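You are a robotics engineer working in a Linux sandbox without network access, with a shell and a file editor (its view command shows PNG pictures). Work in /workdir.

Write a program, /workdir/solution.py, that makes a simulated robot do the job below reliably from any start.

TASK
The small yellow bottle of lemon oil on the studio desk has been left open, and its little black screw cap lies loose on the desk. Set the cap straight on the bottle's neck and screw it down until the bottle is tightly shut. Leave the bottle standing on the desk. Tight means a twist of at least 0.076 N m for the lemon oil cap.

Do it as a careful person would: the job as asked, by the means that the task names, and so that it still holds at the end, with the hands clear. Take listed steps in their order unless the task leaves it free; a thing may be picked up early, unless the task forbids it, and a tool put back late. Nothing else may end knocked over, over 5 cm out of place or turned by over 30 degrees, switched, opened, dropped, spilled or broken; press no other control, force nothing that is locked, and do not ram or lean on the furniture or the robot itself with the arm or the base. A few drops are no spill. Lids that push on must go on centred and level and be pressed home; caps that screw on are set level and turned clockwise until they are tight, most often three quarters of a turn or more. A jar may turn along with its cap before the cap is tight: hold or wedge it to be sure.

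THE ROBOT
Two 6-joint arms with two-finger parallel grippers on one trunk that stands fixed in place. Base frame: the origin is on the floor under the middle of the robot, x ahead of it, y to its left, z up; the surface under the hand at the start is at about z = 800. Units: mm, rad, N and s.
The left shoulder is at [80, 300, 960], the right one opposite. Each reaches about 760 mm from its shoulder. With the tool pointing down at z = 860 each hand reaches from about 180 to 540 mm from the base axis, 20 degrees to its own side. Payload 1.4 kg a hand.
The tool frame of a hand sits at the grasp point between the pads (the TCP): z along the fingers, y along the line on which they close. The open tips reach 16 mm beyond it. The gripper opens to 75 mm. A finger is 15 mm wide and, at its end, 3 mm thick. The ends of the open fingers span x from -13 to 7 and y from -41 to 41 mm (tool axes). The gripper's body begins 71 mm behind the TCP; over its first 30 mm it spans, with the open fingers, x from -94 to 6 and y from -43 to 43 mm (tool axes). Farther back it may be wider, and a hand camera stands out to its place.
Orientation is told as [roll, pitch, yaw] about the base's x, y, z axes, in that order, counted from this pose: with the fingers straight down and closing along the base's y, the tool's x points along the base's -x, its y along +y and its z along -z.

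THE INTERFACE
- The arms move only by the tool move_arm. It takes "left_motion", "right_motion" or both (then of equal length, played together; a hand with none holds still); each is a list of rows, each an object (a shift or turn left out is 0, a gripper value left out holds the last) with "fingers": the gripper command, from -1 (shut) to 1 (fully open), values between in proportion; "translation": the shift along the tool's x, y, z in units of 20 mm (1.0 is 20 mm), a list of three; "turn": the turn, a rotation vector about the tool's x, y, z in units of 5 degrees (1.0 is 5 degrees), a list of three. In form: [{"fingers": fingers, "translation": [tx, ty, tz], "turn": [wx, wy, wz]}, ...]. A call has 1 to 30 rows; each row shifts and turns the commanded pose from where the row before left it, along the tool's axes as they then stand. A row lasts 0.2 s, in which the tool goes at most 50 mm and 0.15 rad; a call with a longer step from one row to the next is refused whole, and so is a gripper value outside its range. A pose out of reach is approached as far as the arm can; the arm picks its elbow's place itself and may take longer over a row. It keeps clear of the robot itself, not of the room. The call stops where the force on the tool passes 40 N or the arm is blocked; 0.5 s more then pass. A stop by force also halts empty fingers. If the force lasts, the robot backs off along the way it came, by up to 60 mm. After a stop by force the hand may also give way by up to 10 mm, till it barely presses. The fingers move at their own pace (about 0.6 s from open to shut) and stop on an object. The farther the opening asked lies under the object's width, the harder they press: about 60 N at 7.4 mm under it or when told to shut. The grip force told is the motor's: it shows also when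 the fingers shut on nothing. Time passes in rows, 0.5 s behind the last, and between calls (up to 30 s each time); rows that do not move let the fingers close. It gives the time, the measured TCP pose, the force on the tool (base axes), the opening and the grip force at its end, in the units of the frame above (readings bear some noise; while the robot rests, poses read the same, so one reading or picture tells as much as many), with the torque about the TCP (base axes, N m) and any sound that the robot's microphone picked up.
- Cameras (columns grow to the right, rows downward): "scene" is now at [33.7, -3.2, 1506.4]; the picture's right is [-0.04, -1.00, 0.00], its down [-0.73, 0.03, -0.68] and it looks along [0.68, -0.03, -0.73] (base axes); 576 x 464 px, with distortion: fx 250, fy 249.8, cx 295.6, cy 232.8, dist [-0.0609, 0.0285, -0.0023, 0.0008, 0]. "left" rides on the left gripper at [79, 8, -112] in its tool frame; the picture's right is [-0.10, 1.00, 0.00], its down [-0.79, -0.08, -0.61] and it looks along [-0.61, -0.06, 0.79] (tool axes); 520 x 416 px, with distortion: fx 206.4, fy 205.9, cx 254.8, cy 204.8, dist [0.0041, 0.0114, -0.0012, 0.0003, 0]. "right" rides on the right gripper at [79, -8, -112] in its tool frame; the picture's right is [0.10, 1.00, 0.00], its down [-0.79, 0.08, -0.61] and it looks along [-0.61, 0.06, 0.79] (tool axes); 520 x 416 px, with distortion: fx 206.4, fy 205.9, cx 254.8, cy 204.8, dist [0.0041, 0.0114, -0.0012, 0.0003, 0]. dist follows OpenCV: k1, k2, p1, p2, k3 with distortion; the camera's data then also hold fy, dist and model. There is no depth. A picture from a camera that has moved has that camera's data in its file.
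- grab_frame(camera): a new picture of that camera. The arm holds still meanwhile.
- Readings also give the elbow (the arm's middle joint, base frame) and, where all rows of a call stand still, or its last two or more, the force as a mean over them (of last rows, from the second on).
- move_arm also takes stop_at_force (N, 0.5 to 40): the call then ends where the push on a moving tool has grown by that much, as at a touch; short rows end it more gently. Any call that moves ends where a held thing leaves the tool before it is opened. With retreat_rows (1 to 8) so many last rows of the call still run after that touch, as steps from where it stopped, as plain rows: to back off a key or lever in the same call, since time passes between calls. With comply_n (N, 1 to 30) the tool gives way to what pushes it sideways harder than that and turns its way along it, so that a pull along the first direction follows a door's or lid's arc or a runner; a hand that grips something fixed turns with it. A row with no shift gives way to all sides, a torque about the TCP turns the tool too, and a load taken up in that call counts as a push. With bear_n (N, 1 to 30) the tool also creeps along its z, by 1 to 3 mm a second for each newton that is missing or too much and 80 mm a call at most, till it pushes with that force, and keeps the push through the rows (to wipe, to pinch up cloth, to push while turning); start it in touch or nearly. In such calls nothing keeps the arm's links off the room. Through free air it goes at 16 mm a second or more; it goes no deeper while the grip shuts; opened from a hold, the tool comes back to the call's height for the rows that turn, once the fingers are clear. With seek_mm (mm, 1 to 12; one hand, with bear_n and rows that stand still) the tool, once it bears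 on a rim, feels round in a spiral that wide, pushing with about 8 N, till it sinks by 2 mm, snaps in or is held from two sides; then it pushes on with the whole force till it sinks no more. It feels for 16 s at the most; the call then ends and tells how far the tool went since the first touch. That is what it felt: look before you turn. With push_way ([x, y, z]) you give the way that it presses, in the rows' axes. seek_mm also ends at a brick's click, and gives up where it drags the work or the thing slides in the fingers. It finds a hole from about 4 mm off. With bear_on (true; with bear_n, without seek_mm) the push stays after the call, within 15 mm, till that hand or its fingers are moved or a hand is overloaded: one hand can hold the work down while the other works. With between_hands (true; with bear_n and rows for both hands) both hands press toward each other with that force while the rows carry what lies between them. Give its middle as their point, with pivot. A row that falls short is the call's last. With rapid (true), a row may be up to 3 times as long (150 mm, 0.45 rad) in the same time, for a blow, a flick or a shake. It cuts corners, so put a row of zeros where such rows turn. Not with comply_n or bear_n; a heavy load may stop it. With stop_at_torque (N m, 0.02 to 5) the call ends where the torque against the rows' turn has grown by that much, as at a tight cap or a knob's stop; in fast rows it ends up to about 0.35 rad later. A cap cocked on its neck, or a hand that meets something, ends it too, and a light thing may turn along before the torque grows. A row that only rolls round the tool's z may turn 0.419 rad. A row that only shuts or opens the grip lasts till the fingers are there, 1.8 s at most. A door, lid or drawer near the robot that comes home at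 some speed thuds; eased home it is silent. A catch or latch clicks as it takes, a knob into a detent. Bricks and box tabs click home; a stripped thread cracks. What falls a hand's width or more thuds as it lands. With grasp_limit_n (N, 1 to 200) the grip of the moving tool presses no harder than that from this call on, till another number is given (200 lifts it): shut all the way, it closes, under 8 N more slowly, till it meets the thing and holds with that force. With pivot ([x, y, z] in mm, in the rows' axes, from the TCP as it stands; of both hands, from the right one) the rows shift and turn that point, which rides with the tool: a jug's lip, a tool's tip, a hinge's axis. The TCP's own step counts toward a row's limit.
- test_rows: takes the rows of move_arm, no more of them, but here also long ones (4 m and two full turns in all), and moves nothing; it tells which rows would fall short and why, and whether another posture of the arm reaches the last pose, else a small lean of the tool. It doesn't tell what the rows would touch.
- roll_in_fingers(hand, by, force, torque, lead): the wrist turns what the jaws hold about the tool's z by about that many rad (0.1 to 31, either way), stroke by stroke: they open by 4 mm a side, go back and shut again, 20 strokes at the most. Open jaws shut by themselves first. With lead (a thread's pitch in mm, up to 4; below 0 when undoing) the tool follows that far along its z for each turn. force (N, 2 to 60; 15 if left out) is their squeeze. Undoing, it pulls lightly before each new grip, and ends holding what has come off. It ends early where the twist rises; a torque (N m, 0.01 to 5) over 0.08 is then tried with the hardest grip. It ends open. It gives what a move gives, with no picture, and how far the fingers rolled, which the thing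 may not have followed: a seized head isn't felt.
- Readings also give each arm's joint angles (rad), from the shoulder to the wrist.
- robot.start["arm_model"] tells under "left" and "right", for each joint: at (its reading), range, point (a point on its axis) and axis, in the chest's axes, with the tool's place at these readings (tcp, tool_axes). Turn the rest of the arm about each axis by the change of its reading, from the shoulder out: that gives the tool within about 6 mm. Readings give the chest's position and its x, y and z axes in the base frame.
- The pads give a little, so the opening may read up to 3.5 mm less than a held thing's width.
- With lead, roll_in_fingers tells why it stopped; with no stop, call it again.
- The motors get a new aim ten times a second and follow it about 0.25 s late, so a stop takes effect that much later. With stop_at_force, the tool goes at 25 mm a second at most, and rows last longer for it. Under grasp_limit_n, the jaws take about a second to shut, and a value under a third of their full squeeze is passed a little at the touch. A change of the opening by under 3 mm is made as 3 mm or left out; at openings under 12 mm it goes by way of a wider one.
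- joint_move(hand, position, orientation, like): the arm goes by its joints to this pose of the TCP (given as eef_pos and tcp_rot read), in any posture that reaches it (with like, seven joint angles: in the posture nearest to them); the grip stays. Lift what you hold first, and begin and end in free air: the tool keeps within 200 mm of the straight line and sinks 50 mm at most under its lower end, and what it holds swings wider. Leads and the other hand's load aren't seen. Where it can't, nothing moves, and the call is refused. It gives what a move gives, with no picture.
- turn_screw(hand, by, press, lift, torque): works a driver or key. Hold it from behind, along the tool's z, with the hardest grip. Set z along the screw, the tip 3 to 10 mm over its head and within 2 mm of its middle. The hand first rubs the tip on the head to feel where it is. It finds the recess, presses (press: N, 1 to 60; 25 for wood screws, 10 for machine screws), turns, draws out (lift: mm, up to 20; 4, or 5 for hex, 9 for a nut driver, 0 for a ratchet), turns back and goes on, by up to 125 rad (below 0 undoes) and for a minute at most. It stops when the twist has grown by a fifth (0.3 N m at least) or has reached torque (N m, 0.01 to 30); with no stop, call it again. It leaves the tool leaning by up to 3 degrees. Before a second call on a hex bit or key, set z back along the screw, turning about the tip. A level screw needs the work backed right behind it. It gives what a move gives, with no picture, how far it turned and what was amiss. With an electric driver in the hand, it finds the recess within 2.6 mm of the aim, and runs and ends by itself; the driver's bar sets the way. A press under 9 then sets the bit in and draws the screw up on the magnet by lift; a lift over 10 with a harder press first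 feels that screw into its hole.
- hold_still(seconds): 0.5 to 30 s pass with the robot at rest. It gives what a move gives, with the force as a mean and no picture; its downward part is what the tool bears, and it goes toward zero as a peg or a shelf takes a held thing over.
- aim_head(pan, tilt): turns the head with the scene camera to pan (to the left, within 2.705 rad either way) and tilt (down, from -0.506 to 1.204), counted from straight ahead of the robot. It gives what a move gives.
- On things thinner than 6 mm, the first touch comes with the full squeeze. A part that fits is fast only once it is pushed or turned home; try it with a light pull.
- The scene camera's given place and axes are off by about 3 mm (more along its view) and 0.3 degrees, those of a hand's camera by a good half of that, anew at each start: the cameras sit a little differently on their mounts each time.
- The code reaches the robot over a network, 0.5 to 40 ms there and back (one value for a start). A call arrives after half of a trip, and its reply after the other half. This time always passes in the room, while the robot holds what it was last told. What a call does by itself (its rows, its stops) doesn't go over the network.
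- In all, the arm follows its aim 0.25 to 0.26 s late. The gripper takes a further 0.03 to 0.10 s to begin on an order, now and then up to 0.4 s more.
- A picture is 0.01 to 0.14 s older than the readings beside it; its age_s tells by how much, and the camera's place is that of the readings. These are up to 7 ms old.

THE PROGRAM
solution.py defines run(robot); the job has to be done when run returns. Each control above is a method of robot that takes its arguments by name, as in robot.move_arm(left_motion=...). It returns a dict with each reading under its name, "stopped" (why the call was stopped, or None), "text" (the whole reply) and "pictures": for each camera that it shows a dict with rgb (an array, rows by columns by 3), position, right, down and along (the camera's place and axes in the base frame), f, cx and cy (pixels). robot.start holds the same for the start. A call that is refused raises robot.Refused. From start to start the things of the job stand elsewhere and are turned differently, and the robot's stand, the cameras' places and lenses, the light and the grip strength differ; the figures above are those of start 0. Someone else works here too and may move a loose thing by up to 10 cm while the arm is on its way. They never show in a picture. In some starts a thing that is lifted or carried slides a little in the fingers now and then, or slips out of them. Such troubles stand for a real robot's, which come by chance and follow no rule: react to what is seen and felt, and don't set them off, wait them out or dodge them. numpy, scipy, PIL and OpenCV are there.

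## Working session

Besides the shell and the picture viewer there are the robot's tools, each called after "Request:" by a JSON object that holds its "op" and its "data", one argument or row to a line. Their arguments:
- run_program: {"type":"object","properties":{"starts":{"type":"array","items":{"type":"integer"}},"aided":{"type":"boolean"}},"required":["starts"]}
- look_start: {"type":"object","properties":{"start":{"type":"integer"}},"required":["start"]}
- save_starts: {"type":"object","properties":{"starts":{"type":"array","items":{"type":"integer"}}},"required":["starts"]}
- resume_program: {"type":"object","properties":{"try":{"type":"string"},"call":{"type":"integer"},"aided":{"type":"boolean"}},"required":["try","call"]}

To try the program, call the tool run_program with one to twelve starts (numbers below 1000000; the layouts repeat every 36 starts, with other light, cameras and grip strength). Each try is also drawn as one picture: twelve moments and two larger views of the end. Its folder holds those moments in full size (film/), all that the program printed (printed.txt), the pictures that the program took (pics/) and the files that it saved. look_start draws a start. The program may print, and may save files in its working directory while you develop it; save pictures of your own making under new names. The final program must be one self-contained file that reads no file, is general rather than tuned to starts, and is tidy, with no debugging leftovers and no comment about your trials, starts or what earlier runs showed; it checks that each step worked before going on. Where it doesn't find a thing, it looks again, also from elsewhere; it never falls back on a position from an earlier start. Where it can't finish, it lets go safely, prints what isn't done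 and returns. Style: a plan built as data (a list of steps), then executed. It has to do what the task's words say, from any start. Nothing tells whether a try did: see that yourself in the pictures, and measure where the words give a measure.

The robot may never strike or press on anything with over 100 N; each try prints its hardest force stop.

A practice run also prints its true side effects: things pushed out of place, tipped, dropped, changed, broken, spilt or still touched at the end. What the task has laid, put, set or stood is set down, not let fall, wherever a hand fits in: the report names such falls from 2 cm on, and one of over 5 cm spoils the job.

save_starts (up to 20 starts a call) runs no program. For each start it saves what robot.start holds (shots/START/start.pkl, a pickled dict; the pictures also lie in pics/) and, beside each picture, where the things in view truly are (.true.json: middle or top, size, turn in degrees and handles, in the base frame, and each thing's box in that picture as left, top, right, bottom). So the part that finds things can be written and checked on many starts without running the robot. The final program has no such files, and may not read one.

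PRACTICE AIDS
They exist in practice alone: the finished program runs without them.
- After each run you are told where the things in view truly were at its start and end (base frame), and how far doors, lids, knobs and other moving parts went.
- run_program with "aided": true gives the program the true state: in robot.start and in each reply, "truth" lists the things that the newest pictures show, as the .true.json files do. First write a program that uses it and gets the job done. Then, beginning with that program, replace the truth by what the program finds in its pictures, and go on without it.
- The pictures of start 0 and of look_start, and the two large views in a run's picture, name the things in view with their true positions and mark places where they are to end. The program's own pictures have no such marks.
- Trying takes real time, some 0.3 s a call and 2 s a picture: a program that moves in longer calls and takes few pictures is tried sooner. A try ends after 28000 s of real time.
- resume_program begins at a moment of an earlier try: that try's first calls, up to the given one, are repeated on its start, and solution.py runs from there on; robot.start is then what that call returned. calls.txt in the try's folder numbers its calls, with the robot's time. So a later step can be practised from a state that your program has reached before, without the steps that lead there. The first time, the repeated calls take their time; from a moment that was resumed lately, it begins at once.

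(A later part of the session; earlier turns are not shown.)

Request:
{"op": "run_program", "data": {
  "starts": [77,85,93,99,72,76,79,84,90,102,73,82],
  "aided": true
}}

```text
start 77: the program ran to its end; ended at 416 s after 505 calls; force stops 0; side effects: none; picture: runs/035_start77/film.png
truly, at the start (base frame, mm): lemon oil bottle middle [401.0, -48.0, 852.0], turned 168.0 degrees; headphones middle [471.0, 295.0, 842.0], turned -70.0 degrees; headphone lead middle [445.0, 473.0, 808.0]; left control key middle [317.0, 186.0, 678.0], slid to -0.0 (shut 0.0, open 2.0); microphone boom middle [465.0, -405.0, 1027.0], turned to -0.0 degrees (shut -5.0, open 45.0); left alt key middle [317.0, 157.0, 678.0], slid to -0.0 (shut 0.0, open 2.0); right arrow key middle [317.0, -141.0, 678.0], slid to -0.0 (shut 0.0, open 2.0); function key middle [317.0, 132.0, 678.0], slid to -0.0 (shut 0.0, open 2.0); down arrow key middle [317.0, -122.0, 678.0], slid to -0.0 (shut 0.0, open 2.0); left arrow key middle [317.0, -102.0, 678.0], slid to -0.0 (shut 0.0, open 2.0); space bar middle [317.0, 60.0, 678.0], slid to -0.0 (shut 0.0, open 2.0); lemon oil cap middle [480.0, 40.0, 811.0], turned -90.0 degrees; gate pedal footswitch middle [616.0, -242.0, 847.0], slid to -0.0 (shut 0.0, open 4.0); right control key middle [317.0, -46.0, 678.0], slid to -0.0 (shut 0.0, open 2.0); right alt key middle [317.0, -16.0, 678.0], slid to -0.0 (shut 0.0, open 2.0); gate pedal middle [650.0, -245.0, 820.0], turned -95.0 degrees
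truly, at the end (base frame, mm): lemon oil bottle middle [408.0, -43.0, 852.0], turned 68.0 degrees; headphones middle [471.0, 295.0, 842.0], turned -70.0 degrees; lemon oil cap middle [408.0, -43.0, 897.0], turned -45.0 degrees; microphone boom middle [465.0, -405.0, 1027.0], turned to -0.0 degrees (shut -5.0, open 45.0); right arrow key middle [317.0, -141.0, 678.0], slid to -0.0 (shut 0.0, open 2.0); left control key middle [317.0, 186.0, 678.0], slid to -0.0 (shut 0.0, open 2.0); down arrow key middle [317.0, -122.0, 678.0], slid to -0.0 (shut 0.0, open 2.0); left alt key middle [317.0, 157.0, 678.0], slid to -0.0 (shut 0.0, open 2.0); headphone lead middle [445.0, 473.0, 808.0]; left arrow key middle [317.0, -102.0, 678.0], slid to -0.0 (shut 0.0, open 2.0); function key middle [317.0, 132.0, 678.0], slid to -0.0 (shut 0.0, open 2.0); right control key middle [317.0, -46.0, 678.0], slid to -0.0 (shut 0.0, open 2.0); space bar middle [317.0, 60.0, 678.0], slid to -0.0 (shut 0.0, open 2.0); right alt key middle [317.0, -16.0, 678.0], slid to -0.0 (shut 0.0, open 2.0); computer keyboard middle [359.0, 20.0, 667.0], turned -90.0 degrees; gate pedal middle [650.0, -245.0, 820.0], turned -95.0 degrees
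truly, parts that move: left control key slides from 0 (shut) to 2 (open) mm: -0 at the start, -0 to -0 on the way, -0 at the end; microphone boom turns from -5 (shut) to 45 (open) degrees: -0 at the start, -0 to -0 on the way, -0 at the end; left alt key slides from 0 (shut) to 2 (open) mm: -0 at the start, -0 to -0 on the way, -0 at the end; right arrow key slides from 0 (shut) to 2 (open) mm: -0 at the start, -0 to -0 on the way, -0 at the end; function key slides from 0 (shut) to 2 (open) mm: -0 at the start, -0 to -0 on the way, -0 at the end; down arrow key slides from 0 (shut) to 2 (open) mm: -0 at the start, -0 to -0 on the way, -0 at the end; left arrow key slides from 0 (shut) to 2 (open) mm: -0 at the start, -0 to -0 on the way, -0 at the end; space bar slides from 0 (shut) to 2 (open) mm: -0 at the start, -0 to -0 on the way, -0 at the end
The bottle is tightly shut and stands on the desk.

start 85: the program ran to its end; ended at 424 s after 521 calls; force stops 0; side effects: none; picture: runs/035_start85/film.png
truly, at the start (base frame, mm): lemon oil bottle middle [408.0, -105.0, 852.0], turned 142.0 degrees; headphones middle [421.0, 295.0, 842.0], turned -70.0 degrees; headphone lead middle [395.0, 473.0, 808.0]; chorus pedal footswitch middle [596.0, -167.0, 847.0], slid to -0.0 (shut 0.0, open 4.0); gate pedal middle [600.0, -245.0, 820.0], turned -95.0 degrees; microphone boom middle [415.0, -405.0, 1027.0], turned to -0.0 degrees (shut -5.0, open 45.0); left control key middle [267.0, 186.0, 678.0], slid to -0.0 (shut 0.0, open 2.0); gate pedal level knob middle [635.0, -233.0, 848.0], turned to 108.0 degrees (shut 0.0, open 270.0); gate pedal depth knob middle [633.0, -263.0, 848.0], turned to 108.0 degrees (shut 0.0, open 270.0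); right arrow key middle [267.0, -141.0, 678.0], slid to -0.0 (shut 0.0, open 2.0); chorus pedal middle [630.0, -165.0, 820.0], turned -86.0 degrees; left alt key middle [267.0, 157.0, 678.0], slid to -0.0 (shut 0.0, open 2.0); down arrow key middle [267.0, -122.0, 678.0], slid to -0.0 (shut 0.0, open 2.0); left arrow key middle [267.0, -102.0, 678.0], slid to -0.0 (shut 0.0, open 2.0); function key middle [267.0, 132.0, 678.0], slid to -0.0 (shut 0.0, open 2.0); pick box lid middle [620.0, -85.0, 849.0], turned -78.0 degrees
truly, at the end (base frame, mm): lemon oil bottle middle [415.0, -107.0, 852.0], turned 37.0 degrees; headphones middle [421.0, 295.0, 842.0], turned -70.0 degrees; lemon oil cap middle [415.0, -107.0, 897.0], turned -56.0 degrees; microphone boom middle [415.0, -405.0, 1027.0], turned to -0.0 degrees (shut -5.0, open 45.0); headphone lead middle [395.0, 473.0, 808.0]; right arrow key middle [267.0, -141.0, 678.0], slid to -0.0 (shut 0.0, open 2.0); left control key middle [267.0, 186.0, 678.0], slid to -0.0 (shut 0.0, open 2.0); down arrow key middle [267.0, -122.0, 678.0], slid to -0.0 (shut 0.0, open 2.0); left alt key middle [267.0, 157.0, 678.0], slid to -0.0 (shut 0.0, open 2.0); gate pedal footswitch middle [566.0, -242.0, 847.0], slid to -0.0 (shut 0.0, open 4.0); left arrow key middle [267.0, -102.0, 678.0], slid to -0.0 (shut 0.0, open 2.0); function key middle [267.0, 132.0, 678.0], slid to -0.0 (shut 0.0, open 2.0); right control key middle [267.0, -46.0, 678.0], slid to -0.0 (shut 0.0, open 2.0); chorus pedal footswitch middle [596.0, -167.0, 847.0], slid to -0.0 (shut 0.0, open 4.0); gate pedal middle [600.0, -245.0, 820.0], turned -95.0 degrees; space bar middle [267.0, 60.0, 678.0], slid to -0.0 (shut 0.0, open 2.0)
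truly, parts that move: chorus pedal footswitch slides from 0 (shut) to 4 (open) mm: -0 at the start, -0 to -0 on the way, -0 at the end; microphone boom turns from -5 (shut) to 45 (open) degrees: -0 at the start, -0 to -0 on the way, -0 at the end; left control key slides from 0 (shut) to 2 (open) mm: -0 at the start, -0 to -0 on the way, -0 at the end; gate pedal level knob turns from 0 (shut) to 270 (open) degrees: 108 at the start, 108 to 108 on the way, 108 at the end; gate pedal depth knob turns from 0 (shut) to 270 (open) degrees: 108 at the start, 108 to 108 on the way, 108 at the end; right arrow key slides from 0 (shut) to 2 (open) mm: -0 at the start, -0 to -0 on the way, -0 at the end; left alt key slides from 0 (shut) to 2 (open) mm: -0 at the start, -0 to -0 on the way, -0 at the end; down arrow key slides from 0 (shut) to 2 (open) mm: -0 at the start, -0 to -0 on the way, -0 at the end
The bottle is tightly shut and stands on the desk.

start 93: the program ran to its end; ended at 440 s after 550 calls; force stops 0; side effects: none; picture: runs/035_start93/film.png
truly, at the start (base frame, mm): lemon oil bottle middle [565.0, 72.0, 852.0], turned 75.0 degrees; headphones middle [471.0, 345.0, 842.0], turned -70.0 degrees; left control key middle [317.0, 236.0, 678.0], slid to -0.0 (shut 0.0, open 2.0); microphone boom middle [465.0, -355.0, 1027.0], turned to -0.0 degrees (shut -5.0, open 45.0); left alt key middle [317.0, 207.0, 678.0], slid to -0.0 (shut 0.0, open 2.0); function key middle [317.0, 182.0, 678.0], slid to -0.0 (shut 0.0, open 2.0); headphone lead middle [445.0, 523.0, 808.0]; space bar middle [317.0, 110.0, 678.0], slid to -0.0 (shut 0.0, open 2.0); lemon oil cap middle [480.0, 90.0, 811.0], turned -90.0 degrees; right arrow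 key middle [317.0, -91.0, 678.0], slid to -0.0 (shut 0.0, open 2.0); down arrow key middle [317.0, -72.0, 678.0], slid to -0.0 (shut 0.0, open 2.0); computer keyboard middle [359.0, 70.0, 667.0], turned -90.0 degrees; left arrow key middle [317.0, -52.0, 678.0], slid to -0.0 (shut 0.0, open 2.0); gate pedal footswitch middle [616.0, -192.0, 847.0], slid to -0.0 (shut 0.0, open 4.0); right alt key middle [317.0, 34.0, 678.0], slid to -0.0 (shut 0.0, open 2.0); microphone arm middle [345.0, -629.0, 965.0], turned to -20.0 degrees (shut -20.0, open 80.0)
truly, at the end (base frame, mm): lemon oil bottle middle [570.0, 71.0, 852.0], turned -32.0 degrees; headphones middle [471.0, 345.0, 842.0], turned -70.0 degrees; microphone boom middle [465.0, -355.0, 1027.0], turned to -0.0 degrees (shut -5.0, open 45.0); left control key middle [317.0, 236.0, 678.0], slid to -0.0 (shut 0.0, open 2.0); left alt key middle [317.0, 207.0, 678.0], slid to -0.0 (shut 0.0, open 2.0); function key middle [317.0, 182.0, 678.0], slid to -0.0 (shut 0.0, open 2.0); right arrow key middle [317.0, -91.0, 678.0], slid to -0.0 (shut 0.0, open 2.0); space bar middle [317.0, 110.0, 678.0], slid to -0.0 (shut 0.0, open 2.0); down arrow key middle [317.0, -72.0, 678.0], slid to -0.0 (shut 0.0, open 2.0); left arrow key middle [317.0, -52.0, 678.0], slid to -0.0 (shut 0.0, open 2.0); lemon oil cap middle [570.0, 71.0, 897.0], turned -51.0 degrees; headphone lead middle [445.0, 523.0, 808.0]; computer keyboard middle [359.0, 70.0, 667.0], turned -90.0 degrees; right alt key middle [317.0, 34.0, 678.0], slid to -0.0 (shut 0.0, open 2.0); right control key middle [317.0, 4.0, 678.0], slid to -0.0 (shut 0.0, open 2.0); microphone arm middle [345.0, -629.0, 965.0], turned to -20.0 degrees (shut -20.0, open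 80.0)
truly, parts that move: left control key slides from 0 (shut) to 2 (open) mm: -0 at the start, -0 to -0 on the way, -0 at the end; microphone boom turns from -5 (shut) to 45 (open) degrees: -0 at the start, -0 to -0 on the way, -0 at the end; left alt key slides from 0 (shut) to 2 (open) mm: -0 at the start, -0 to -0 on the way, -0 at the end; function key slides from 0 (shut) to 2 (open) mm: -0 at the start, -0 to -0 on the way, -0 at the end; space bar slides from 0 (shut) to 2 (open) mm: -0 at the start, -0 to -0 on the way, -0 at the end; right arrow key slides from 0 (shut) to 2 (open) mm: -0 at the start, -0 to -0 on the way, -0 at the end; down arrow key slides from 0 (shut) to 2 (open) mm: -0 at the start, -0 to -0 on the way, -0 at the end; left arrow key slides from 0 (shut) to 2 (open) mm: -0 at the start, -0 to -0 on the way, -0 at the end
The bottle is tightly shut and stands on the desk.

start 99: the program ran to its end; ended at 433 s after 525 calls; force stops 0; side effects: none; picture: runs/035_start99/film.png
truly, at the start (base frame, mm): lemon oil bottle middle [487.0, -179.0, 852.0], turned -30.0 degrees; headphones middle [521.0, 245.0, 842.0], turned -70.0 degrees; headphone lead middle [495.0, 423.0, 808.0]; right arrow key middle [367.0, -191.0, 678.0], slid to -0.0 (shut 0.0, open 2.0); microphone boom middle [515.0, -455.0, 1027.0], turned to -0.0 degrees (shut -5.0, open 45.0); down arrow key middle [367.0, -172.0, 678.0], slid to -0.0 (shut 0.0, open 2.0); left arrow key middle [367.0, -152.0, 678.0], slid to -0.0 (shut 0.0, open 2.0); left control key middle [367.0, 136.0, 678.0], slid to -0.0 (shut 0.0, open 2.0); gate pedal footswitch middle [666.0, -292.0, 847.0], slid to -0.0 (shut 0.0, open 4.0); left alt key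 middle [367.0, 107.0, 678.0], slid to -0.0 (shut 0.0, open 2.0); right control key middle [367.0, -96.0, 678.0], slid to -0.0 (shut 0.0, open 2.0); function key middle [367.0, 82.0, 678.0], slid to -0.0 (shut 0.0, open 2.0); gate pedal middle [700.0, -295.0, 820.0], turned -95.0 degrees; chorus pedal footswitch middle [696.0, -217.0, 847.0], slid to -0.0 (shut 0.0, open 4.0); right alt key middle [367.0, -66.0, 678.0], slid to -0.0 (shut 0.0, open 2.0); lemon oil cap middle [530.0, -10.0, 811.0], turned -90.0 degrees
truly, at the end (base frame, mm): lemon oil bottle middle [493.0, -167.0, 852.0], turned -129.0 degrees; headphones middle [521.0, 245.0, 842.0], turned -70.0 degrees; lemon oil cap middle [493.0, -167.0, 897.0], turned -63.0 degrees; right arrow key middle [367.0, -191.0, 678.0], slid to -0.0 (shut 0.0, open 2.0); down arrow key middle [367.0, -172.0, 678.0], slid to -0.0 (shut 0.0, open 2.0); left arrow key middle [367.0, -152.0, 678.0], slid to -0.0 (shut 0.0, open 2.0); up arrow key middle [387.0, -172.0, 678.0], slid to -0.0 (shut 0.0, open 2.0); headphone lead middle [495.0, 423.0, 808.0]; left control key middle [367.0, 136.0, 678.0], slid to -0.0 (shut 0.0, open 2.0); left shift key middle [391.0, 135.0, 678.0], slid to -0.0 (shut 0.0, open 2.0); right control key middle [367.0, -96.0, 678.0], slid to -0.0 (shut 0.0, open 2.0); microphone boom middle [515.0, -455.0, 1027.0], turned to -0.0 degrees (shut -5.0, open 45.0); right shift key middle [391.0, -106.0, 678.0], slid to -0.0 (shut 0.0, open 2.0); left alt key middle [367.0, 107.0, 678.0], slid to -0.0 (shut 0.0, open 2.0); z key middle [391.0, 110.0, 678.0], slid to -0.0 (shut 0.0, open 2.0); right alt key middle [367.0, -66.0, 678.0], slid to -0.0 (shut 0.0, open 2.0)
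truly, parts that move: right arrow key slides from 0 (shut) to 2 (open) mm: -0 at the start, -0 to -0 on the way, -0 at the end; microphone boom turns from -5 (shut) to 45 (open) degrees: -0 at the start, -0 to -0 on the way, -0 at the end; down arrow key slides from 0 (shut) to 2 (open) mm: -0 at the start, -0 to -0 on the way, -0 at the end; left arrow key slides from 0 (shut) to 2 (open) mm: -0 at the start, -0 to -0 on the way, -0 at the end; left control key slides from 0 (shut) to 2 (open) mm: -0 at the start, -0 to -0 on the way, -0 at the end; gate pedal footswitch slides from 0 (shut) to 4 (open) mm: -0 at the start, -0 to -0 on the way, -0 at the end; left alt key slides from 0 (shut) to 2 (open) mm: -0 at the start, -0 to -0 on the way, -0 at the end; right control key slides from 0 (shut) to 2 (open) mm: -0 at the start, -0 to -0 on the way, -0 at the end
The bottle is tightly shut and stands on the desk.

start 72: the program ran to its end; ended at 457 s after 551 calls; force stops 0; side effects: none; picture: runs/035_start72/film.png
truly, at the start (base frame, mm): lemon oil bottle middle [445.0, -210.0, 852.0], turned 68.0 degrees; headphones middle [521.0, 245.0, 842.0], turned -70.0 degrees; headphone lead middle [495.0, 423.0, 808.0]; right arrow key middle [367.0, -191.0, 678.0], slid to -0.0 (shut 0.0, open 2.0); microphone boom middle [515.0, -455.0, 1027.0], turned to -0.0 degrees (shut -5.0, open 45.0); down arrow key middle [367.0, -172.0, 678.0], slid to -0.0 (shut 0.0, open 2.0); left arrow key middle [367.0, -152.0, 678.0], slid to -0.0 (shut 0.0, open 2.0); left control key middle [367.0, 136.0, 678.0], slid to -0.0 (shut 0.0, open 2.0); left alt key middle [367.0, 107.0, 678.0], slid to -0.0 (shut 0.0, open 2.0); right control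 key middle [367.0, -96.0, 678.0], slid to -0.0 (shut 0.0, open 2.0); function key middle [367.0, 82.0, 678.0], slid to -0.0 (shut 0.0, open 2.0); gate pedal middle [700.0, -295.0, 820.0], turned -95.0 degrees; chorus pedal footswitch middle [696.0, -217.0, 847.0], slid to -0.0 (shut 0.0, open 4.0); right alt key middle [367.0, -66.0, 678.0], slid to -0.0 (shut 0.0, open 2.0); lemon oil cap middle [530.0, -10.0, 811.0], turned -90.0 degrees; monitor controller source dial middle [735.0, 370.0, 867.0], turned to 0.0 degrees (shut 0.0, open 150.0)
truly, at the end (base frame, mm): lemon oil bottle middle [451.0, -207.0, 852.0], turned -34.0 degrees; lemon oil cap middle [451.0, -207.0, 897.0], turned -67.0 degrees; headphones middle [521.0, 245.0, 842.0], turned -70.0 degrees; right arrow key middle [367.0, -191.0, 678.0], slid to -0.0 (shut 0.0, open 2.0); down arrow key middle [367.0, -172.0, 678.0], slid to -0.0 (shut 0.0, open 2.0); left arrow key middle [367.0, -152.0, 678.0], slid to -0.0 (shut 0.0, open 2.0); up arrow key middle [387.0, -172.0, 678.0], slid to -0.0 (shut 0.0, open 2.0); headphone lead middle [495.0, 423.0, 808.0]; left control key middle [367.0, 136.0, 678.0], slid to -0.0 (shut 0.0, open 2.0); right control key middle [367.0, -96.0, 678.0], slid to -0.0 (shut 0.0, open 2.0); right shift key middle [391.0, -106.0, 678.0], slid to -0.0 (shut 0.0, open 2.0); left shift key middle [391.0, 135.0, 678.0], slid to -0.0 (shut 0.0, open 2.0); microphone boom middle [515.0, -455.0, 1027.0], turned to -0.0 degrees (shut -5.0, open 45.0); left alt key middle [367.0, 107.0, 678.0], slid to -0.0 (shut 0.0, open 2.0); z key middle [391.0, 110.0, 678.0], slid to -0.0 (shut 0.0, open 2.0); right alt key middle [367.0, -66.0, 678.0], slid to -0.0 (shut 0.0, open 2.0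)
truly, parts that move: right arrow key slides from 0 (shut) to 2 (open) mm: -0 at the start, -0 to -0 on the way, -0 at the end; microphone boom turns from -5 (shut) to 45 (open) degrees: -0 at the start, -0 to -0 on the way, -0 at the end; down arrow key slides from 0 (shut) to 2 (open) mm: -0 at the start, -0 to -0 on the way, -0 at the end; left arrow key slides from 0 (shut) to 2 (open) mm: -0 at the start, -0 to -0 on the way, -0 at the end; left control key slides from 0 (shut) to 2 (open) mm: -0 at the start, -0 to -0 on the way, -0 at the end; left alt key slides from 0 (shut) to 2 (open) mm: -0 at the start, -0 to -0 on the way, -0 at the end; right control key slides from 0 (shut) to 2 (open) mm: -0 at the start, -0 to -0 on the way, -0 at the end; function key slides from 0 (shut) to 2 (open) mm: -0 at the start, -0 to -0 on the way, -0 at the end
The bottle is tightly shut and stands on the desk.

start 76: the program ran to its end; ended at 430 s after 525 calls; force stops 0; side effects: none; picture: runs/035_start76/film.png
truly, at the start (base frame, mm): lemon oil bottle middle [504.0, 7.0, 852.0], turned 99.0 degrees; headphones middle [421.0, 295.0, 842.0], turned -70.0 degrees; headphone lead middle [395.0, 473.0, 808.0]; chorus pedal footswitch middle [596.0, -167.0, 847.0], slid to -0.0 (shut 0.0, open 4.0); gate pedal middle [600.0, -245.0, 820.0], turned -95.0 degrees; microphone boom middle [415.0, -405.0, 1027.0], turned to -0.0 degrees (shut -5.0, open 45.0); left control key middle [267.0, 186.0, 678.0], slid to -0.0 (shut 0.0, open 2.0); gate pedal level knob middle [635.0, -233.0, 848.0], turned to 108.0 degrees (shut 0.0, open 270.0); gate pedal depth knob middle [633.0, -263.0, 848.0], turned to 108.0 degrees (shut 0.0, open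 270.0); chorus pedal middle [630.0, -165.0, 820.0], turned -86.0 degrees; left alt key middle [267.0, 157.0, 678.0], slid to -0.0 (shut 0.0, open 2.0); pick box lid middle [620.0, -85.0, 849.0], turned -78.0 degrees; lemon oil cap middle [430.0, 40.0, 811.0], turned -90.0 degrees; pick box middle [620.0, -85.0, 823.0], turned -78.0 degrees; chorus pedal depth knob middle [665.0, -178.0, 848.0], turned to 108.0 degrees (shut 0.0, open 270.0); preamp phantom switch middle [632.0, -385.0, 902.0], turned to -0.0 degrees (shut 0.0, open 38.0)
truly, at the end (base frame, mm): lemon oil bottle middle [510.0, 9.0, 852.0], turned -7.0 degrees; headphones middle [421.0, 295.0, 842.0], turned -70.0 degrees; microphone boom middle [415.0, -405.0, 1027.0], turned to -0.0 degrees (shut -5.0, open 45.0); right arrow key middle [267.0, -141.0, 678.0], slid to -0.0 (shut 0.0, open 2.0); headphone lead middle [395.0, 473.0, 808.0]; left control key middle [267.0, 186.0, 678.0], slid to -0.0 (shut 0.0, open 2.0); down arrow key middle [267.0, -122.0, 678.0], slid to -0.0 (shut 0.0, open 2.0); left alt key middle [267.0, 157.0, 678.0], slid to -0.0 (shut 0.0, open 2.0); left arrow key middle [267.0, -102.0, 678.0], slid to -0.0 (shut 0.0, open 2.0); function key middle [267.0, 132.0, 678.0], slid to -0.0 (shut 0.0, open 2.0); lemon oil cap middle [510.0, 9.0, 897.0], turned -48.0 degrees; right control key middle [267.0, -46.0, 678.0], slid to -0.0 (shut 0.0, open 2.0); space bar middle [267.0, 60.0, 678.0], slid to -0.0 (shut 0.0, open 2.0); gate pedal middle [600.0, -245.0, 820.0], turned -95.0 degrees; right alt key middle [267.0, -16.0, 678.0], slid to -0.0 (shut 0.0, open 2.0); monitor controller mono switch middle [632.0, 305.0, 868.0], turned to -0.0 degrees (shut 0.0, open 38.0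)
truly, parts that move: chorus pedal footswitch slides from 0 (shut) to 4 (open) mm: -0 at the start, -0 to -0 on the way, -0 at the end; microphone boom turns from -5 (shut) to 45 (open) degrees: -0 at the start, -0 to -0 on the way, -0 at the end; left control key slides from 0 (shut) to 2 (open) mm: -0 at the start, -0 to -0 on the way, -0 at the end; gate pedal level knob turns from 0 (shut) to 270 (open) degrees: 108 at the start, 108 to 108 on the way, 108 at the end; gate pedal depth knob turns from 0 (shut) to 270 (open) degrees: 108 at the start, 108 to 108 on the way, 108 at the end; left alt key slides from 0 (shut) to 2 (open) mm: -0 at the start, -0 to -0 on the way, -0 at the end; chorus pedal depth knob turns from 0 (shut) to 270 (open) degrees: 108 at the start, 108 to 108 on the way, 108 at the end; preamp phantom switch turns from 0 (shut) to 38 (open) degrees: -0 at the start, -0 to -0 on the way, -0 at the end
The bottle is tightly shut and stands on the desk.

start 79: the program ran to its end; ended at 418 s after 494 calls; force stops 0; side effects: none; picture: runs/035_start79/film.png
truly, at the start (base frame, mm): lemon oil bottle middle [565.0, -177.0, 852.0], turned 8.0 degrees; headphones middle [521.0, 295.0, 842.0], turned -70.0 degrees; headphone lead middle [495.0, 473.0, 808.0]; left shift key middle [391.0, 185.0, 678.0], slid to -0.0 (shut 0.0, open 2.0); left control key middle [367.0, 186.0, 678.0], slid to -0.0 (shut 0.0, open 2.0); z key middle [391.0, 160.0, 678.0], slid to -0.0 (shut 0.0, open 2.0); left alt key middle [367.0, 157.0, 678.0], slid to -0.0 (shut 0.0, open 2.0); x key middle [391.0, 140.0, 678.0], slid to -0.0 (shut 0.0, open 2.0); right arrow key middle [367.0, -141.0, 678.0], slid to -0.0 (shut 0.0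, open 2.0); function key middle [367.0, 132.0, 678.0], slid to -0.0 (shut 0.0, open 2.0); c key middle [391.0, 121.0, 678.0], slid to -0.0 (shut 0.0, open 2.0); microphone boom middle [515.0, -405.0, 1027.0], turned to -0.0 degrees (shut -5.0, open 45.0); down arrow key middle [367.0, -122.0, 678.0], slid to -0.0 (shut 0.0, open 2.0); up arrow key middle [387.0, -122.0, 678.0], slid to -0.0 (shut 0.0, open 2.0); v key middle [391.0, 101.0, 678.0], slid to -0.0 (shut 0.0, open 2.0); left arrow key middle [367.0, -102.0, 678.0], slid to -0.0 (shut 0.0, open 2.0)
truly, at the end (base frame, mm): lemon oil bottle middle [568.0, -171.0, 852.0], turned -92.0 degrees; headphones middle [521.0, 295.0, 842.0], turned -70.0 degrees; microphone boom middle [515.0, -405.0, 1027.0], turned to -0.0 degrees (shut -5.0, open 45.0); right arrow key middle [367.0, -141.0, 678.0], slid to -0.0 (shut 0.0, open 2.0); left control key middle [367.0, 186.0, 678.0], slid to -0.0 (shut 0.0, open 2.0); lemon oil cap middle [568.0, -171.0, 897.0], turned -65.0 degrees; left shift key middle [391.0, 185.0, 678.0], slid to -0.0 (shut 0.0, open 2.0); down arrow key middle [367.0, -122.0, 678.0], slid to -0.0 (shut 0.0, open 2.0); left alt key middle [367.0, 157.0, 678.0], slid to -0.0 (shut 0.0, open 2.0); up arrow key middle [387.0, -122.0, 678.0], slid to -0.0 (shut 0.0, open 2.0); left arrow key middle [367.0, -102.0, 678.0], slid to -0.0 (shut 0.0, open 2.0); function key middle [367.0, 132.0, 678.0], slid to -0.0 (shut 0.0, open 2.0); headphone lead middle [495.0, 473.0, 808.0]; right control key middle [367.0, -46.0, 678.0], slid to -0.0 (shut 0.0, open 2.0); right shift key middle [391.0, -56.0, 678.0], slid to -0.0 (shut 0.0, open 2.0); space bar middle [367.0, 60.0, 678.0], slid to -0.0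 (shut 0.0, open 2.0)
truly, parts that move: left shift key slides from 0 (shut) to 2 (open) mm: -0 at the start, -0 to -0 on the way, -0 at the end; left control key slides from 0 (shut) to 2 (open) mm: -0 at the start, -0 to -0 on the way, -0 at the end; z key slides from 0 (shut) to 2 (open) mm: -0 at the start, -0 to -0 on the way, -0 at the end; left alt key slides from 0 (shut) to 2 (open) mm: -0 at the start, -0 to -0 on the way, -0 at the end; x key slides from 0 (shut) to 2 (open) mm: -0 at the start, -0 to -0 on the way, -0 at the end; right arrow key slides from 0 (shut) to 2 (open) mm: -0 at the start, -0 to -0 on the way, -0 at the end; function key slides from 0 (shut) to 2 (open) mm: -0 at the start, -0 to -0 on the way, -0 at the end; c key slides from 0 (shut) to 2 (open) mm: -0 at the start, -0 to -0 on the way, -0 at the end
The bottle is tightly shut and stands on the desk.

start 84: the program ran to its end; ended at 404 s after 493 calls; force stops 0; side effects: none; picture: runs/035_start84/film.png
truly, at the start (base frame, mm): lemon oil bottle middle [530.0, -104.0, 852.0], turned -3.0 degrees; headphones middle [421.0, 345.0, 842.0], turned -70.0 degrees; microphone boom middle [415.0, -355.0, 1027.0], turned to -0.0 degrees (shut -5.0, open 45.0); left control key middle [267.0, 236.0, 678.0], slid to -0.0 (shut 0.0, open 2.0); left alt key middle [267.0, 207.0, 678.0], slid to -0.0 (shut 0.0, open 2.0); function key middle [267.0, 182.0, 678.0], slid to -0.0 (shut 0.0, open 2.0); headphone lead middle [395.0, 523.0, 808.0]; lemon oil cap middle [430.0, 90.0, 811.0], turned -90.0 degrees; right arrow key middle [267.0, -91.0, 678.0], slid to -0.0 (shut 0.0, open 2.0); down arrow key middle [267.0, -72.0, 678.0], slid to -0.0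 (shut 0.0, open 2.0); gate pedal footswitch middle [566.0, -192.0, 847.0], slid to -0.0 (shut 0.0, open 4.0); space bar middle [267.0, 110.0, 678.0], slid to -0.0 (shut 0.0, open 2.0); left arrow key middle [267.0, -52.0, 678.0], slid to -0.0 (shut 0.0, open 2.0); gate pedal middle [600.0, -195.0, 820.0], turned -95.0 degrees; computer keyboard middle [309.0, 70.0, 667.0], turned -90.0 degrees; chorus pedal footswitch middle [596.0, -117.0, 847.0], slid to -0.0 (shut 0.0, open 4.0)
truly, at the end (base frame, mm): lemon oil bottle middle [535.0, -101.0, 852.0], turned -106.0 degrees; headphones middle [421.0, 345.0, 842.0], turned -70.0 degrees; microphone boom middle [415.0, -355.0, 1027.0], turned to -0.0 degrees (shut -5.0, open 45.0); left control key middle [267.0, 236.0, 678.0], slid to -0.0 (shut 0.0, open 2.0); left alt key middle [267.0, 207.0, 678.0], slid to -0.0 (shut 0.0, open 2.0); function key middle [267.0, 182.0, 678.0], slid to -0.0 (shut 0.0, open 2.0); lemon oil cap middle [535.0, -101.0, 897.0], turned -57.0 degrees; right arrow key middle [267.0, -91.0, 678.0], slid to -0.0 (shut 0.0, open 2.0); gate pedal footswitch middle [566.0, -192.0, 847.0], slid to -0.0 (shut 0.0, open 4.0); space bar middle [267.0, 110.0, 678.0], slid to -0.0 (shut 0.0, open 2.0); down arrow key middle [267.0, -72.0, 678.0], slid to -0.0 (shut 0.0, open 2.0); headphone lead middle [395.0, 523.0, 808.0]; left arrow key middle [267.0, -52.0, 678.0], slid to -0.0 (shut 0.0, open 2.0); computer keyboard middle [309.0, 70.0, 667.0], turned -90.0 degrees; gate pedal middle [600.0, -195.0, 820.0], turned -95.0 degrees; right alt key middle [267.0, 34.0, 678.0], slid to -0.0 (shut 0.0, open 2.0)
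truly, parts that move: microphone boom turns from -5 (shut) to 45 (open) degrees: -0 at the start, -0 to -0 on the way, -0 at the end; left control key slides from 0 (shut) to 2 (open) mm: -0 at the start, -0 to -0 on the way, -0 at the end; left alt key slides from 0 (shut) to 2 (open) mm: -0 at the start, -0 to -0 on the way, -0 at the end; function key slides from 0 (shut) to 2 (open) mm: -0 at the start, -0 to -0 on the way, -0 at the end; right arrow key slides from 0 (shut) to 2 (open) mm: -0 at the start, -0 to -0 on the way, -0 at the end; down arrow key slides from 0 (shut) to 2 (open) mm: -0 at the start, -0 to -0 on the way, -0 at the end; gate pedal footswitch slides from 0 (shut) to 4 (open) mm: -0 at the start, -0 to -0 on the way, -0 at the end; space bar slides from 0 (shut) to 2 (open) mm: -0 at the start, -0 to -0 on the way, -0 at the end
The bottle is tightly shut and stands on the desk.

start 90: the program ran to its end; ended at 405 s after 488 calls; force stops 0; side effects: none; picture: runs/035_start90/film.png
truly, at the start (base frame, mm): lemon oil bottle middle [420.0, -177.0, 852.0], turned -16.0 degrees; headphones middle [471.0, 245.0, 842.0], turned -70.0 degrees; headphone lead middle [445.0, 423.0, 808.0]; gate pedal footswitch middle [616.0, -292.0, 847.0], slid to -0.0 (shut 0.0, open 4.0); microphone boom middle [465.0, -455.0, 1027.0], turned to -0.0 degrees (shut -5.0, open 45.0); right arrow key middle [317.0, -191.0, 678.0], slid to -0.0 (shut 0.0, open 2.0); down arrow key middle [317.0, -172.0, 678.0], slid to -0.0 (shut 0.0, open 2.0); gate pedal middle [650.0, -295.0, 820.0], turned -95.0 degrees; chorus pedal footswitch middle [646.0, -217.0, 847.0], slid to -0.0 (shut 0.0, open 4.0); left arrow key middle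 [317.0, -152.0, 678.0], slid to -0.0 (shut 0.0, open 2.0); left control key middle [317.0, 136.0, 678.0], slid to -0.0 (shut 0.0, open 2.0); left alt key middle [317.0, 107.0, 678.0], slid to -0.0 (shut 0.0, open 2.0); gate pedal depth knob middle [683.0, -313.0, 848.0], turned to 108.0 degrees (shut 0.0, open 270.0); gate pedal level knob middle [685.0, -283.0, 848.0], turned to 108.0 degrees (shut 0.0, open 270.0); preamp power switch middle [682.0, -390.0, 911.0], turned to 38.0 degrees (shut 0.0, open 38.0); chorus pedal middle [680.0, -215.0, 820.0], turned -86.0 degrees
truly, at the end (base frame, mm): lemon oil bottle middle [425.0, -176.0, 852.0], turned -125.0 degrees; lemon oil cap middle [425.0, -176.0, 897.0], turned -70.0 degrees; headphones middle [471.0, 245.0, 842.0], turned -70.0 degrees; headphone lead middle [445.0, 423.0, 808.0]; right arrow key middle [317.0, -191.0, 678.0], slid to -0.0 (shut 0.0, open 2.0); down arrow key middle [317.0, -172.0, 678.0], slid to -0.0 (shut 0.0, open 2.0); left arrow key middle [317.0, -152.0, 678.0], slid to -0.0 (shut 0.0, open 2.0); microphone boom middle [465.0, -455.0, 1027.0], turned to -0.0 degrees (shut -5.0, open 45.0); right control key middle [317.0, -96.0, 678.0], slid to -0.0 (shut 0.0, open 2.0); left control key middle [317.0, 136.0, 678.0], slid to -0.0 (shut 0.0, open 2.0); left alt key middle [317.0, 107.0, 678.0], slid to -0.0 (shut 0.0, open 2.0); right alt key middle [317.0, -66.0, 678.0], slid to -0.0 (shut 0.0, open 2.0); function key middle [317.0, 82.0, 678.0], slid to -0.0 (shut 0.0, open 2.0); gate pedal footswitch middle [616.0, -292.0, 847.0], slid to -0.0 (shut 0.0, open 4.0); computer keyboard middle [359.0, -30.0, 667.0], turned -90.0 degrees; space bar middle [317.0, 10.0, 678.0],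 slid to -0.0 (shut 0.0, open 2.0)
truly, parts that move: gate pedal footswitch slides from 0 (shut) to 4 (open) mm: -0 at the start, -0 to -0 on the way, -0 at the end; microphone boom turns from -5 (shut) to 45 (open) degrees: -0 at the start, -0 to -0 on the way, -0 at the end; right arrow key slides from 0 (shut) to 2 (open) mm: -0 at the start, -0 to -0 on the way, -0 at the end; down arrow key slides from 0 (shut) to 2 (open) mm: -0 at the start, -0 to -0 on the way, -0 at the end; chorus pedal footswitch slides from 0 (shut) to 4 (open) mm: -0 at the start, -0 to -0 on the way, -0 at the end; left arrow key slides from 0 (shut) to 2 (open) mm: -0 at the start, -0 to -0 on the way, -0 at the end; left control key slides from 0 (shut) to 2 (open) mm: -0 at the start, -0 to -0 on the way, -0 at the end; left alt key slides from 0 (shut) to 2 (open) mm: -0 at the start, -0 to -0 on the way, -0 at the end
The bottle is tightly shut and stands on the desk.

start 102: the program ran to its end; ended at 454 s after 529 calls; force stops 0; side effects: none; picture: runs/035_start102/film.png
truly, at the start (base frame, mm): lemon oil bottle middle [601.0, -69.0, 852.0], turned -11.0 degrees; headphones middle [521.0, 295.0, 842.0], turned -70.0 degrees; headphone lead middle [495.0, 473.0, 808.0]; left shift key middle [391.0, 185.0, 678.0], slid to -0.0 (shut 0.0, open 2.0); left control key middle [367.0, 186.0, 678.0], slid to -0.0 (shut 0.0, open 2.0); z key middle [391.0, 160.0, 678.0], slid to -0.0 (shut 0.0, open 2.0); left alt key middle [367.0, 157.0, 678.0], slid to -0.0 (shut 0.0, open 2.0); x key middle [391.0, 140.0, 678.0], slid to -0.0 (shut 0.0, open 2.0); function key middle [367.0, 132.0, 678.0], slid to -0.0 (shut 0.0, open 2.0); right arrow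 key middle [367.0, -141.0, 678.0], slid to -0.0 (shut 0.0, open 2.0); c key middle [391.0, 121.0, 678.0], slid to -0.0 (shut 0.0, open 2.0); microphone boom middle [515.0, -405.0, 1027.0], turned to -0.0 degrees (shut -5.0, open 45.0); down arrow key middle [367.0, -122.0, 678.0], slid to -0.0 (shut 0.0, open 2.0); up arrow key middle [387.0, -122.0, 678.0], slid to -0.0 (shut 0.0, open 2.0); v key middle [391.0, 101.0, 678.0], slid to -0.0 (shut 0.0, open 2.0); left arrow key middle [367.0, -102.0, 678.0], slid to -0.0 (shut 0.0, open 2.0)
truly, at the end (base frame, mm): lemon oil bottle middle [613.0, -64.0, 852.0], turned -111.0 degrees; headphones middle [521.0, 295.0, 842.0], turned -70.0 degrees; microphone boom middle [515.0, -405.0, 1027.0], turned to -0.0 degrees (shut -5.0, open 45.0); left control key middle [367.0, 186.0, 678.0], slid to -0.0 (shut 0.0, open 2.0); right arrow key middle [367.0, -141.0, 678.0], slid to -0.0 (shut 0.0, open 2.0); left shift key middle [391.0, 185.0, 678.0], slid to -0.0 (shut 0.0, open 2.0); left alt key middle [367.0, 157.0, 678.0], slid to -0.0 (shut 0.0, open 2.0); down arrow key middle [367.0, -122.0, 678.0], slid to -0.0 (shut 0.0, open 2.0); function key middle [367.0, 132.0, 678.0], slid to -0.0 (shut 0.0, open 2.0); up arrow key middle [387.0, -122.0, 678.0], slid to -0.0 (shut 0.0, open 2.0); left arrow key middle [367.0, -102.0, 678.0], slid to -0.0 (shut 0.0, open 2.0); headphone lead middle [495.0, 473.0, 808.0]; b key middle [391.0, 82.0, 678.0], slid to -0.0 (shut 0.0, open 2.0); right control key middle [367.0, -46.0, 678.0], slid to -0.0 (shut 0.0, open 2.0); right shift key middle [391.0, -56.0, 678.0], slid to -0.0 (shut 0.0, open 2.0); space bar middle [367.0, 60.0, 678.0], slid to -0.0 (shut 0.0, open 2.0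)
truly, parts that move: left shift key slides from 0 (shut) to 2 (open) mm: -0 at the start, -0 to -0 on the way, -0 at the end; left control key slides from 0 (shut) to 2 (open) mm: -0 at the start, -0 to -0 on the way, -0 at the end; z key slides from 0 (shut) to 2 (open) mm: -0 at the start, -0 to -0 on the way, -0 at the end; left alt key slides from 0 (shut) to 2 (open) mm: -0 at the start, -0 to -0 on the way, -0 at the end; x key slides from 0 (shut) to 2 (open) mm: -0 at the start, -0 to -0 on the way, -0 at the end; function key slides from 0 (shut) to 2 (open) mm: -0 at the start, -0 to -0 on the way, -0 at the end; right arrow key slides from 0 (shut) to 2 (open) mm: -0 at the start, -0 to -0 on the way, -0 at the end; c key slides from 0 (shut) to 2 (open) mm: -0 at the start, -0 to -0 on the way, -0 at the end
The bottle is tightly shut and stands on the desk.

start 73: the program ran to its end; ended at 433 s after 519 calls; force stops 0; side effects: none; picture: runs/035_start73/film.png
truly, at the start (base frame, mm): lemon oil bottle middle [545.0, -114.0, 852.0], turned 71.0 degrees; headphones middle [471.0, 245.0, 842.0], turned -70.0 degrees; headphone lead middle [445.0, 423.0, 808.0]; microphone boom middle [465.0, -455.0, 1027.0], turned to -0.0 degrees (shut -5.0, open 45.0); gate pedal footswitch middle [616.0, -292.0, 847.0], slid to -0.0 (shut 0.0, open 4.0); right arrow key middle [317.0, -191.0, 678.0], slid to -0.0 (shut 0.0, open 2.0); down arrow key middle [317.0, -172.0, 678.0], slid to -0.0 (shut 0.0, open 2.0); gate pedal middle [650.0, -295.0, 820.0], turned -95.0 degrees; chorus pedal footswitch middle [646.0, -217.0, 847.0], slid to -0.0 (shut 0.0, open 4.0); left control key middle [317.0, 136.0, 678.0], slid to -0.0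 (shut 0.0, open 2.0); left arrow key middle [317.0, -152.0, 678.0], slid to -0.0 (shut 0.0, open 2.0); left alt key middle [317.0, 107.0, 678.0], slid to -0.0 (shut 0.0, open 2.0); gate pedal depth knob middle [683.0, -313.0, 848.0], turned to 108.0 degrees (shut 0.0, open 270.0); gate pedal level knob middle [685.0, -283.0, 848.0], turned to 108.0 degrees (shut 0.0, open 270.0); function key middle [317.0, 82.0, 678.0], slid to -0.0 (shut 0.0, open 2.0); chorus pedal middle [680.0, -215.0, 820.0], turned -86.0 degrees
truly, at the end (base frame, mm): lemon oil bottle middle [550.0, -116.0, 852.0], turned -30.0 degrees; headphones middle [471.0, 245.0, 842.0], turned -70.0 degrees; headphone lead middle [445.0, 423.0, 808.0]; right arrow key middle [317.0, -191.0, 678.0], slid to -0.0 (shut 0.0, open 2.0); down arrow key middle [317.0, -172.0, 678.0], slid to -0.0 (shut 0.0, open 2.0); left arrow key middle [317.0, -152.0, 678.0], slid to -0.0 (shut 0.0, open 2.0); microphone boom middle [465.0, -455.0, 1027.0], turned to -0.0 degrees (shut -5.0, open 45.0); lemon oil cap middle [550.0, -116.0, 897.0], turned -54.0 degrees; left control key middle [317.0, 136.0, 678.0], slid to -0.0 (shut 0.0, open 2.0); right control key middle [317.0, -96.0, 678.0], slid to -0.0 (shut 0.0, open 2.0); left alt key middle [317.0, 107.0, 678.0], slid to -0.0 (shut 0.0, open 2.0); right alt key middle [317.0, -66.0, 678.0], slid to -0.0 (shut 0.0, open 2.0); function key middle [317.0, 82.0, 678.0], slid to -0.0 (shut 0.0, open 2.0); gate pedal footswitch middle [616.0, -292.0, 847.0], slid to -0.0 (shut 0.0, open 4.0); computer keyboard middle [359.0, -30.0, 667.0], turned -90.0 degrees; space bar middle [317.0, 10.0, 678.0], slid to -0.0 (shut 0.0, open 2.0)
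truly, parts that move: microphone boom turns from -5 (shut) to 45 (open) degrees: -0 at the start, -0 to -0 on the way, -0 at the end; gate pedal footswitch slides from 0 (shut) to 4 (open) mm: -0 at the start, -0 to -0 on the way, -0 at the end; right arrow key slides from 0 (shut) to 2 (open) mm: -0 at the start, -0 to -0 on the way, -0 at the end; down arrow key slides from 0 (shut) to 2 (open) mm: -0 at the start, -0 to -0 on the way, -0 at the end; chorus pedal footswitch slides from 0 (shut) to 4 (open) mm: -0 at the start, -0 to -0 on the way, -0 at the end; left control key slides from 0 (shut) to 2 (open) mm: -0 at the start, -0 to -0 on the way, -0 at the end; left arrow key slides from 0 (shut) to 2 (open) mm: -0 at the start, -0 to -0 on the way, -0 at the end; left alt key slides from 0 (shut) to 2 (open) mm: -0 at the start, -0 to -0 on the way, -0 at the end
The bottle is tightly shut and stands on the desk.

start 82: the program ran to its end; ended at 430 s after 523 calls; force stops 0; side effects: none; picture: runs/035_start82/film.png
truly, at the start (base frame, mm): lemon oil bottle middle [496.0, -151.0, 852.0], turned -27.0 degrees; headphones middle [471.0, 245.0, 842.0], turned -70.0 degrees; headphone lead middle [445.0, 423.0, 808.0]; microphone boom middle [465.0, -455.0, 1027.0], turned to -0.0 degrees (shut -5.0, open 45.0); gate pedal footswitch middle [616.0, -292.0, 847.0], slid to -0.0 (shut 0.0, open 4.0); right arrow key middle [317.0, -191.0, 678.0], slid to -0.0 (shut 0.0, open 2.0); down arrow key middle [317.0, -172.0, 678.0], slid to -0.0 (shut 0.0, open 2.0); gate pedal middle [650.0, -295.0, 820.0], turned -95.0 degrees; chorus pedal footswitch middle [646.0, -217.0, 847.0], slid to -0.0 (shut 0.0, open 4.0); left control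 key middle [317.0, 136.0, 678.0], slid to -0.0 (shut 0.0, open 2.0); left arrow key middle [317.0, -152.0, 678.0], slid to -0.0 (shut 0.0, open 2.0); left alt key middle [317.0, 107.0, 678.0], slid to -0.0 (shut 0.0, open 2.0); gate pedal level knob middle [685.0, -283.0, 848.0], turned to 108.0 degrees (shut 0.0, open 270.0); chorus pedal middle [680.0, -215.0, 820.0], turned -86.0 degrees; right control key middle [317.0, -96.0, 678.0], slid to -0.0 (shut 0.0, open 2.0); function key middle [317.0, 82.0, 678.0], slid to -0.0 (shut 0.0, open 2.0)
truly, at the end (base frame, mm): lemon oil bottle middle [499.0, -147.0, 852.0], turned -130.0 degrees; headphones middle [471.0, 245.0, 842.0], turned -70.0 degrees; lemon oil cap middle [499.0, -147.0, 897.0], turned -65.0 degrees; headphone lead middle [445.0, 423.0, 808.0]; right arrow key middle [317.0, -191.0, 678.0], slid to -0.0 (shut 0.0, open 2.0); down arrow key middle [317.0, -172.0, 678.0], slid to -0.0 (shut 0.0, open 2.0); left arrow key middle [317.0, -152.0, 678.0], slid to -0.0 (shut 0.0, open 2.0); microphone boom middle [465.0, -455.0, 1027.0], turned to -0.0 degrees (shut -5.0, open 45.0); left control key middle [317.0, 136.0, 678.0], slid to -0.0 (shut 0.0, open 2.0); right control key middle [317.0, -96.0, 678.0], slid to -0.0 (shut 0.0, open 2.0); left alt key middle [317.0, 107.0, 678.0], slid to -0.0 (shut 0.0, open 2.0); right alt key middle [317.0, -66.0, 678.0], slid to -0.0 (shut 0.0, open 2.0); function key middle [317.0, 82.0, 678.0], slid to -0.0 (shut 0.0, open 2.0); computer keyboard middle [359.0, -30.0, 667.0], turned -90.0 degrees; space bar middle [317.0, 10.0, 678.0], slid to -0.0 (shut 0.0, open 2.0); gate pedal middle [650.0, -295.0, 820.0], turned -95.0 degrees
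truly, parts that move: microphone boom turns from -5 (shut) to 45 (open) degrees: -0 at the start, -0 to -0 on the way, -0 at the end; gate pedal footswitch slides from 0 (shut) to 4 (open) mm: -0 at the start, -0 to -0 on the way, -0 at the end; right arrow key slides from 0 (shut) to 2 (open) mm: -0 at the start, -0 to -0 on the way, -0 at the end; down arrow key slides from 0 (shut) to 2 (open) mm: -0 at the start, -0 to -0 on the way, -0 at the end; chorus pedal footswitch slides from 0 (shut) to 4 (open) mm: -0 at the start, -0 to -0 on the way, -0 at the end; left control key slides from 0 (shut) to 2 (open) mm: -0 at the start, -0 to -0 on the way, -0 at the end; left arrow key slides from 0 (shut) to 2 (open) mm: -0 at the start, -0 to -0 on the way, -0 at the end; left alt key slides from 0 (shut) to 2 (open) mm: -0 at the start, -0 to -0 on the way, -0 at the end
The bottle is tightly shut and stands on the desk.
```

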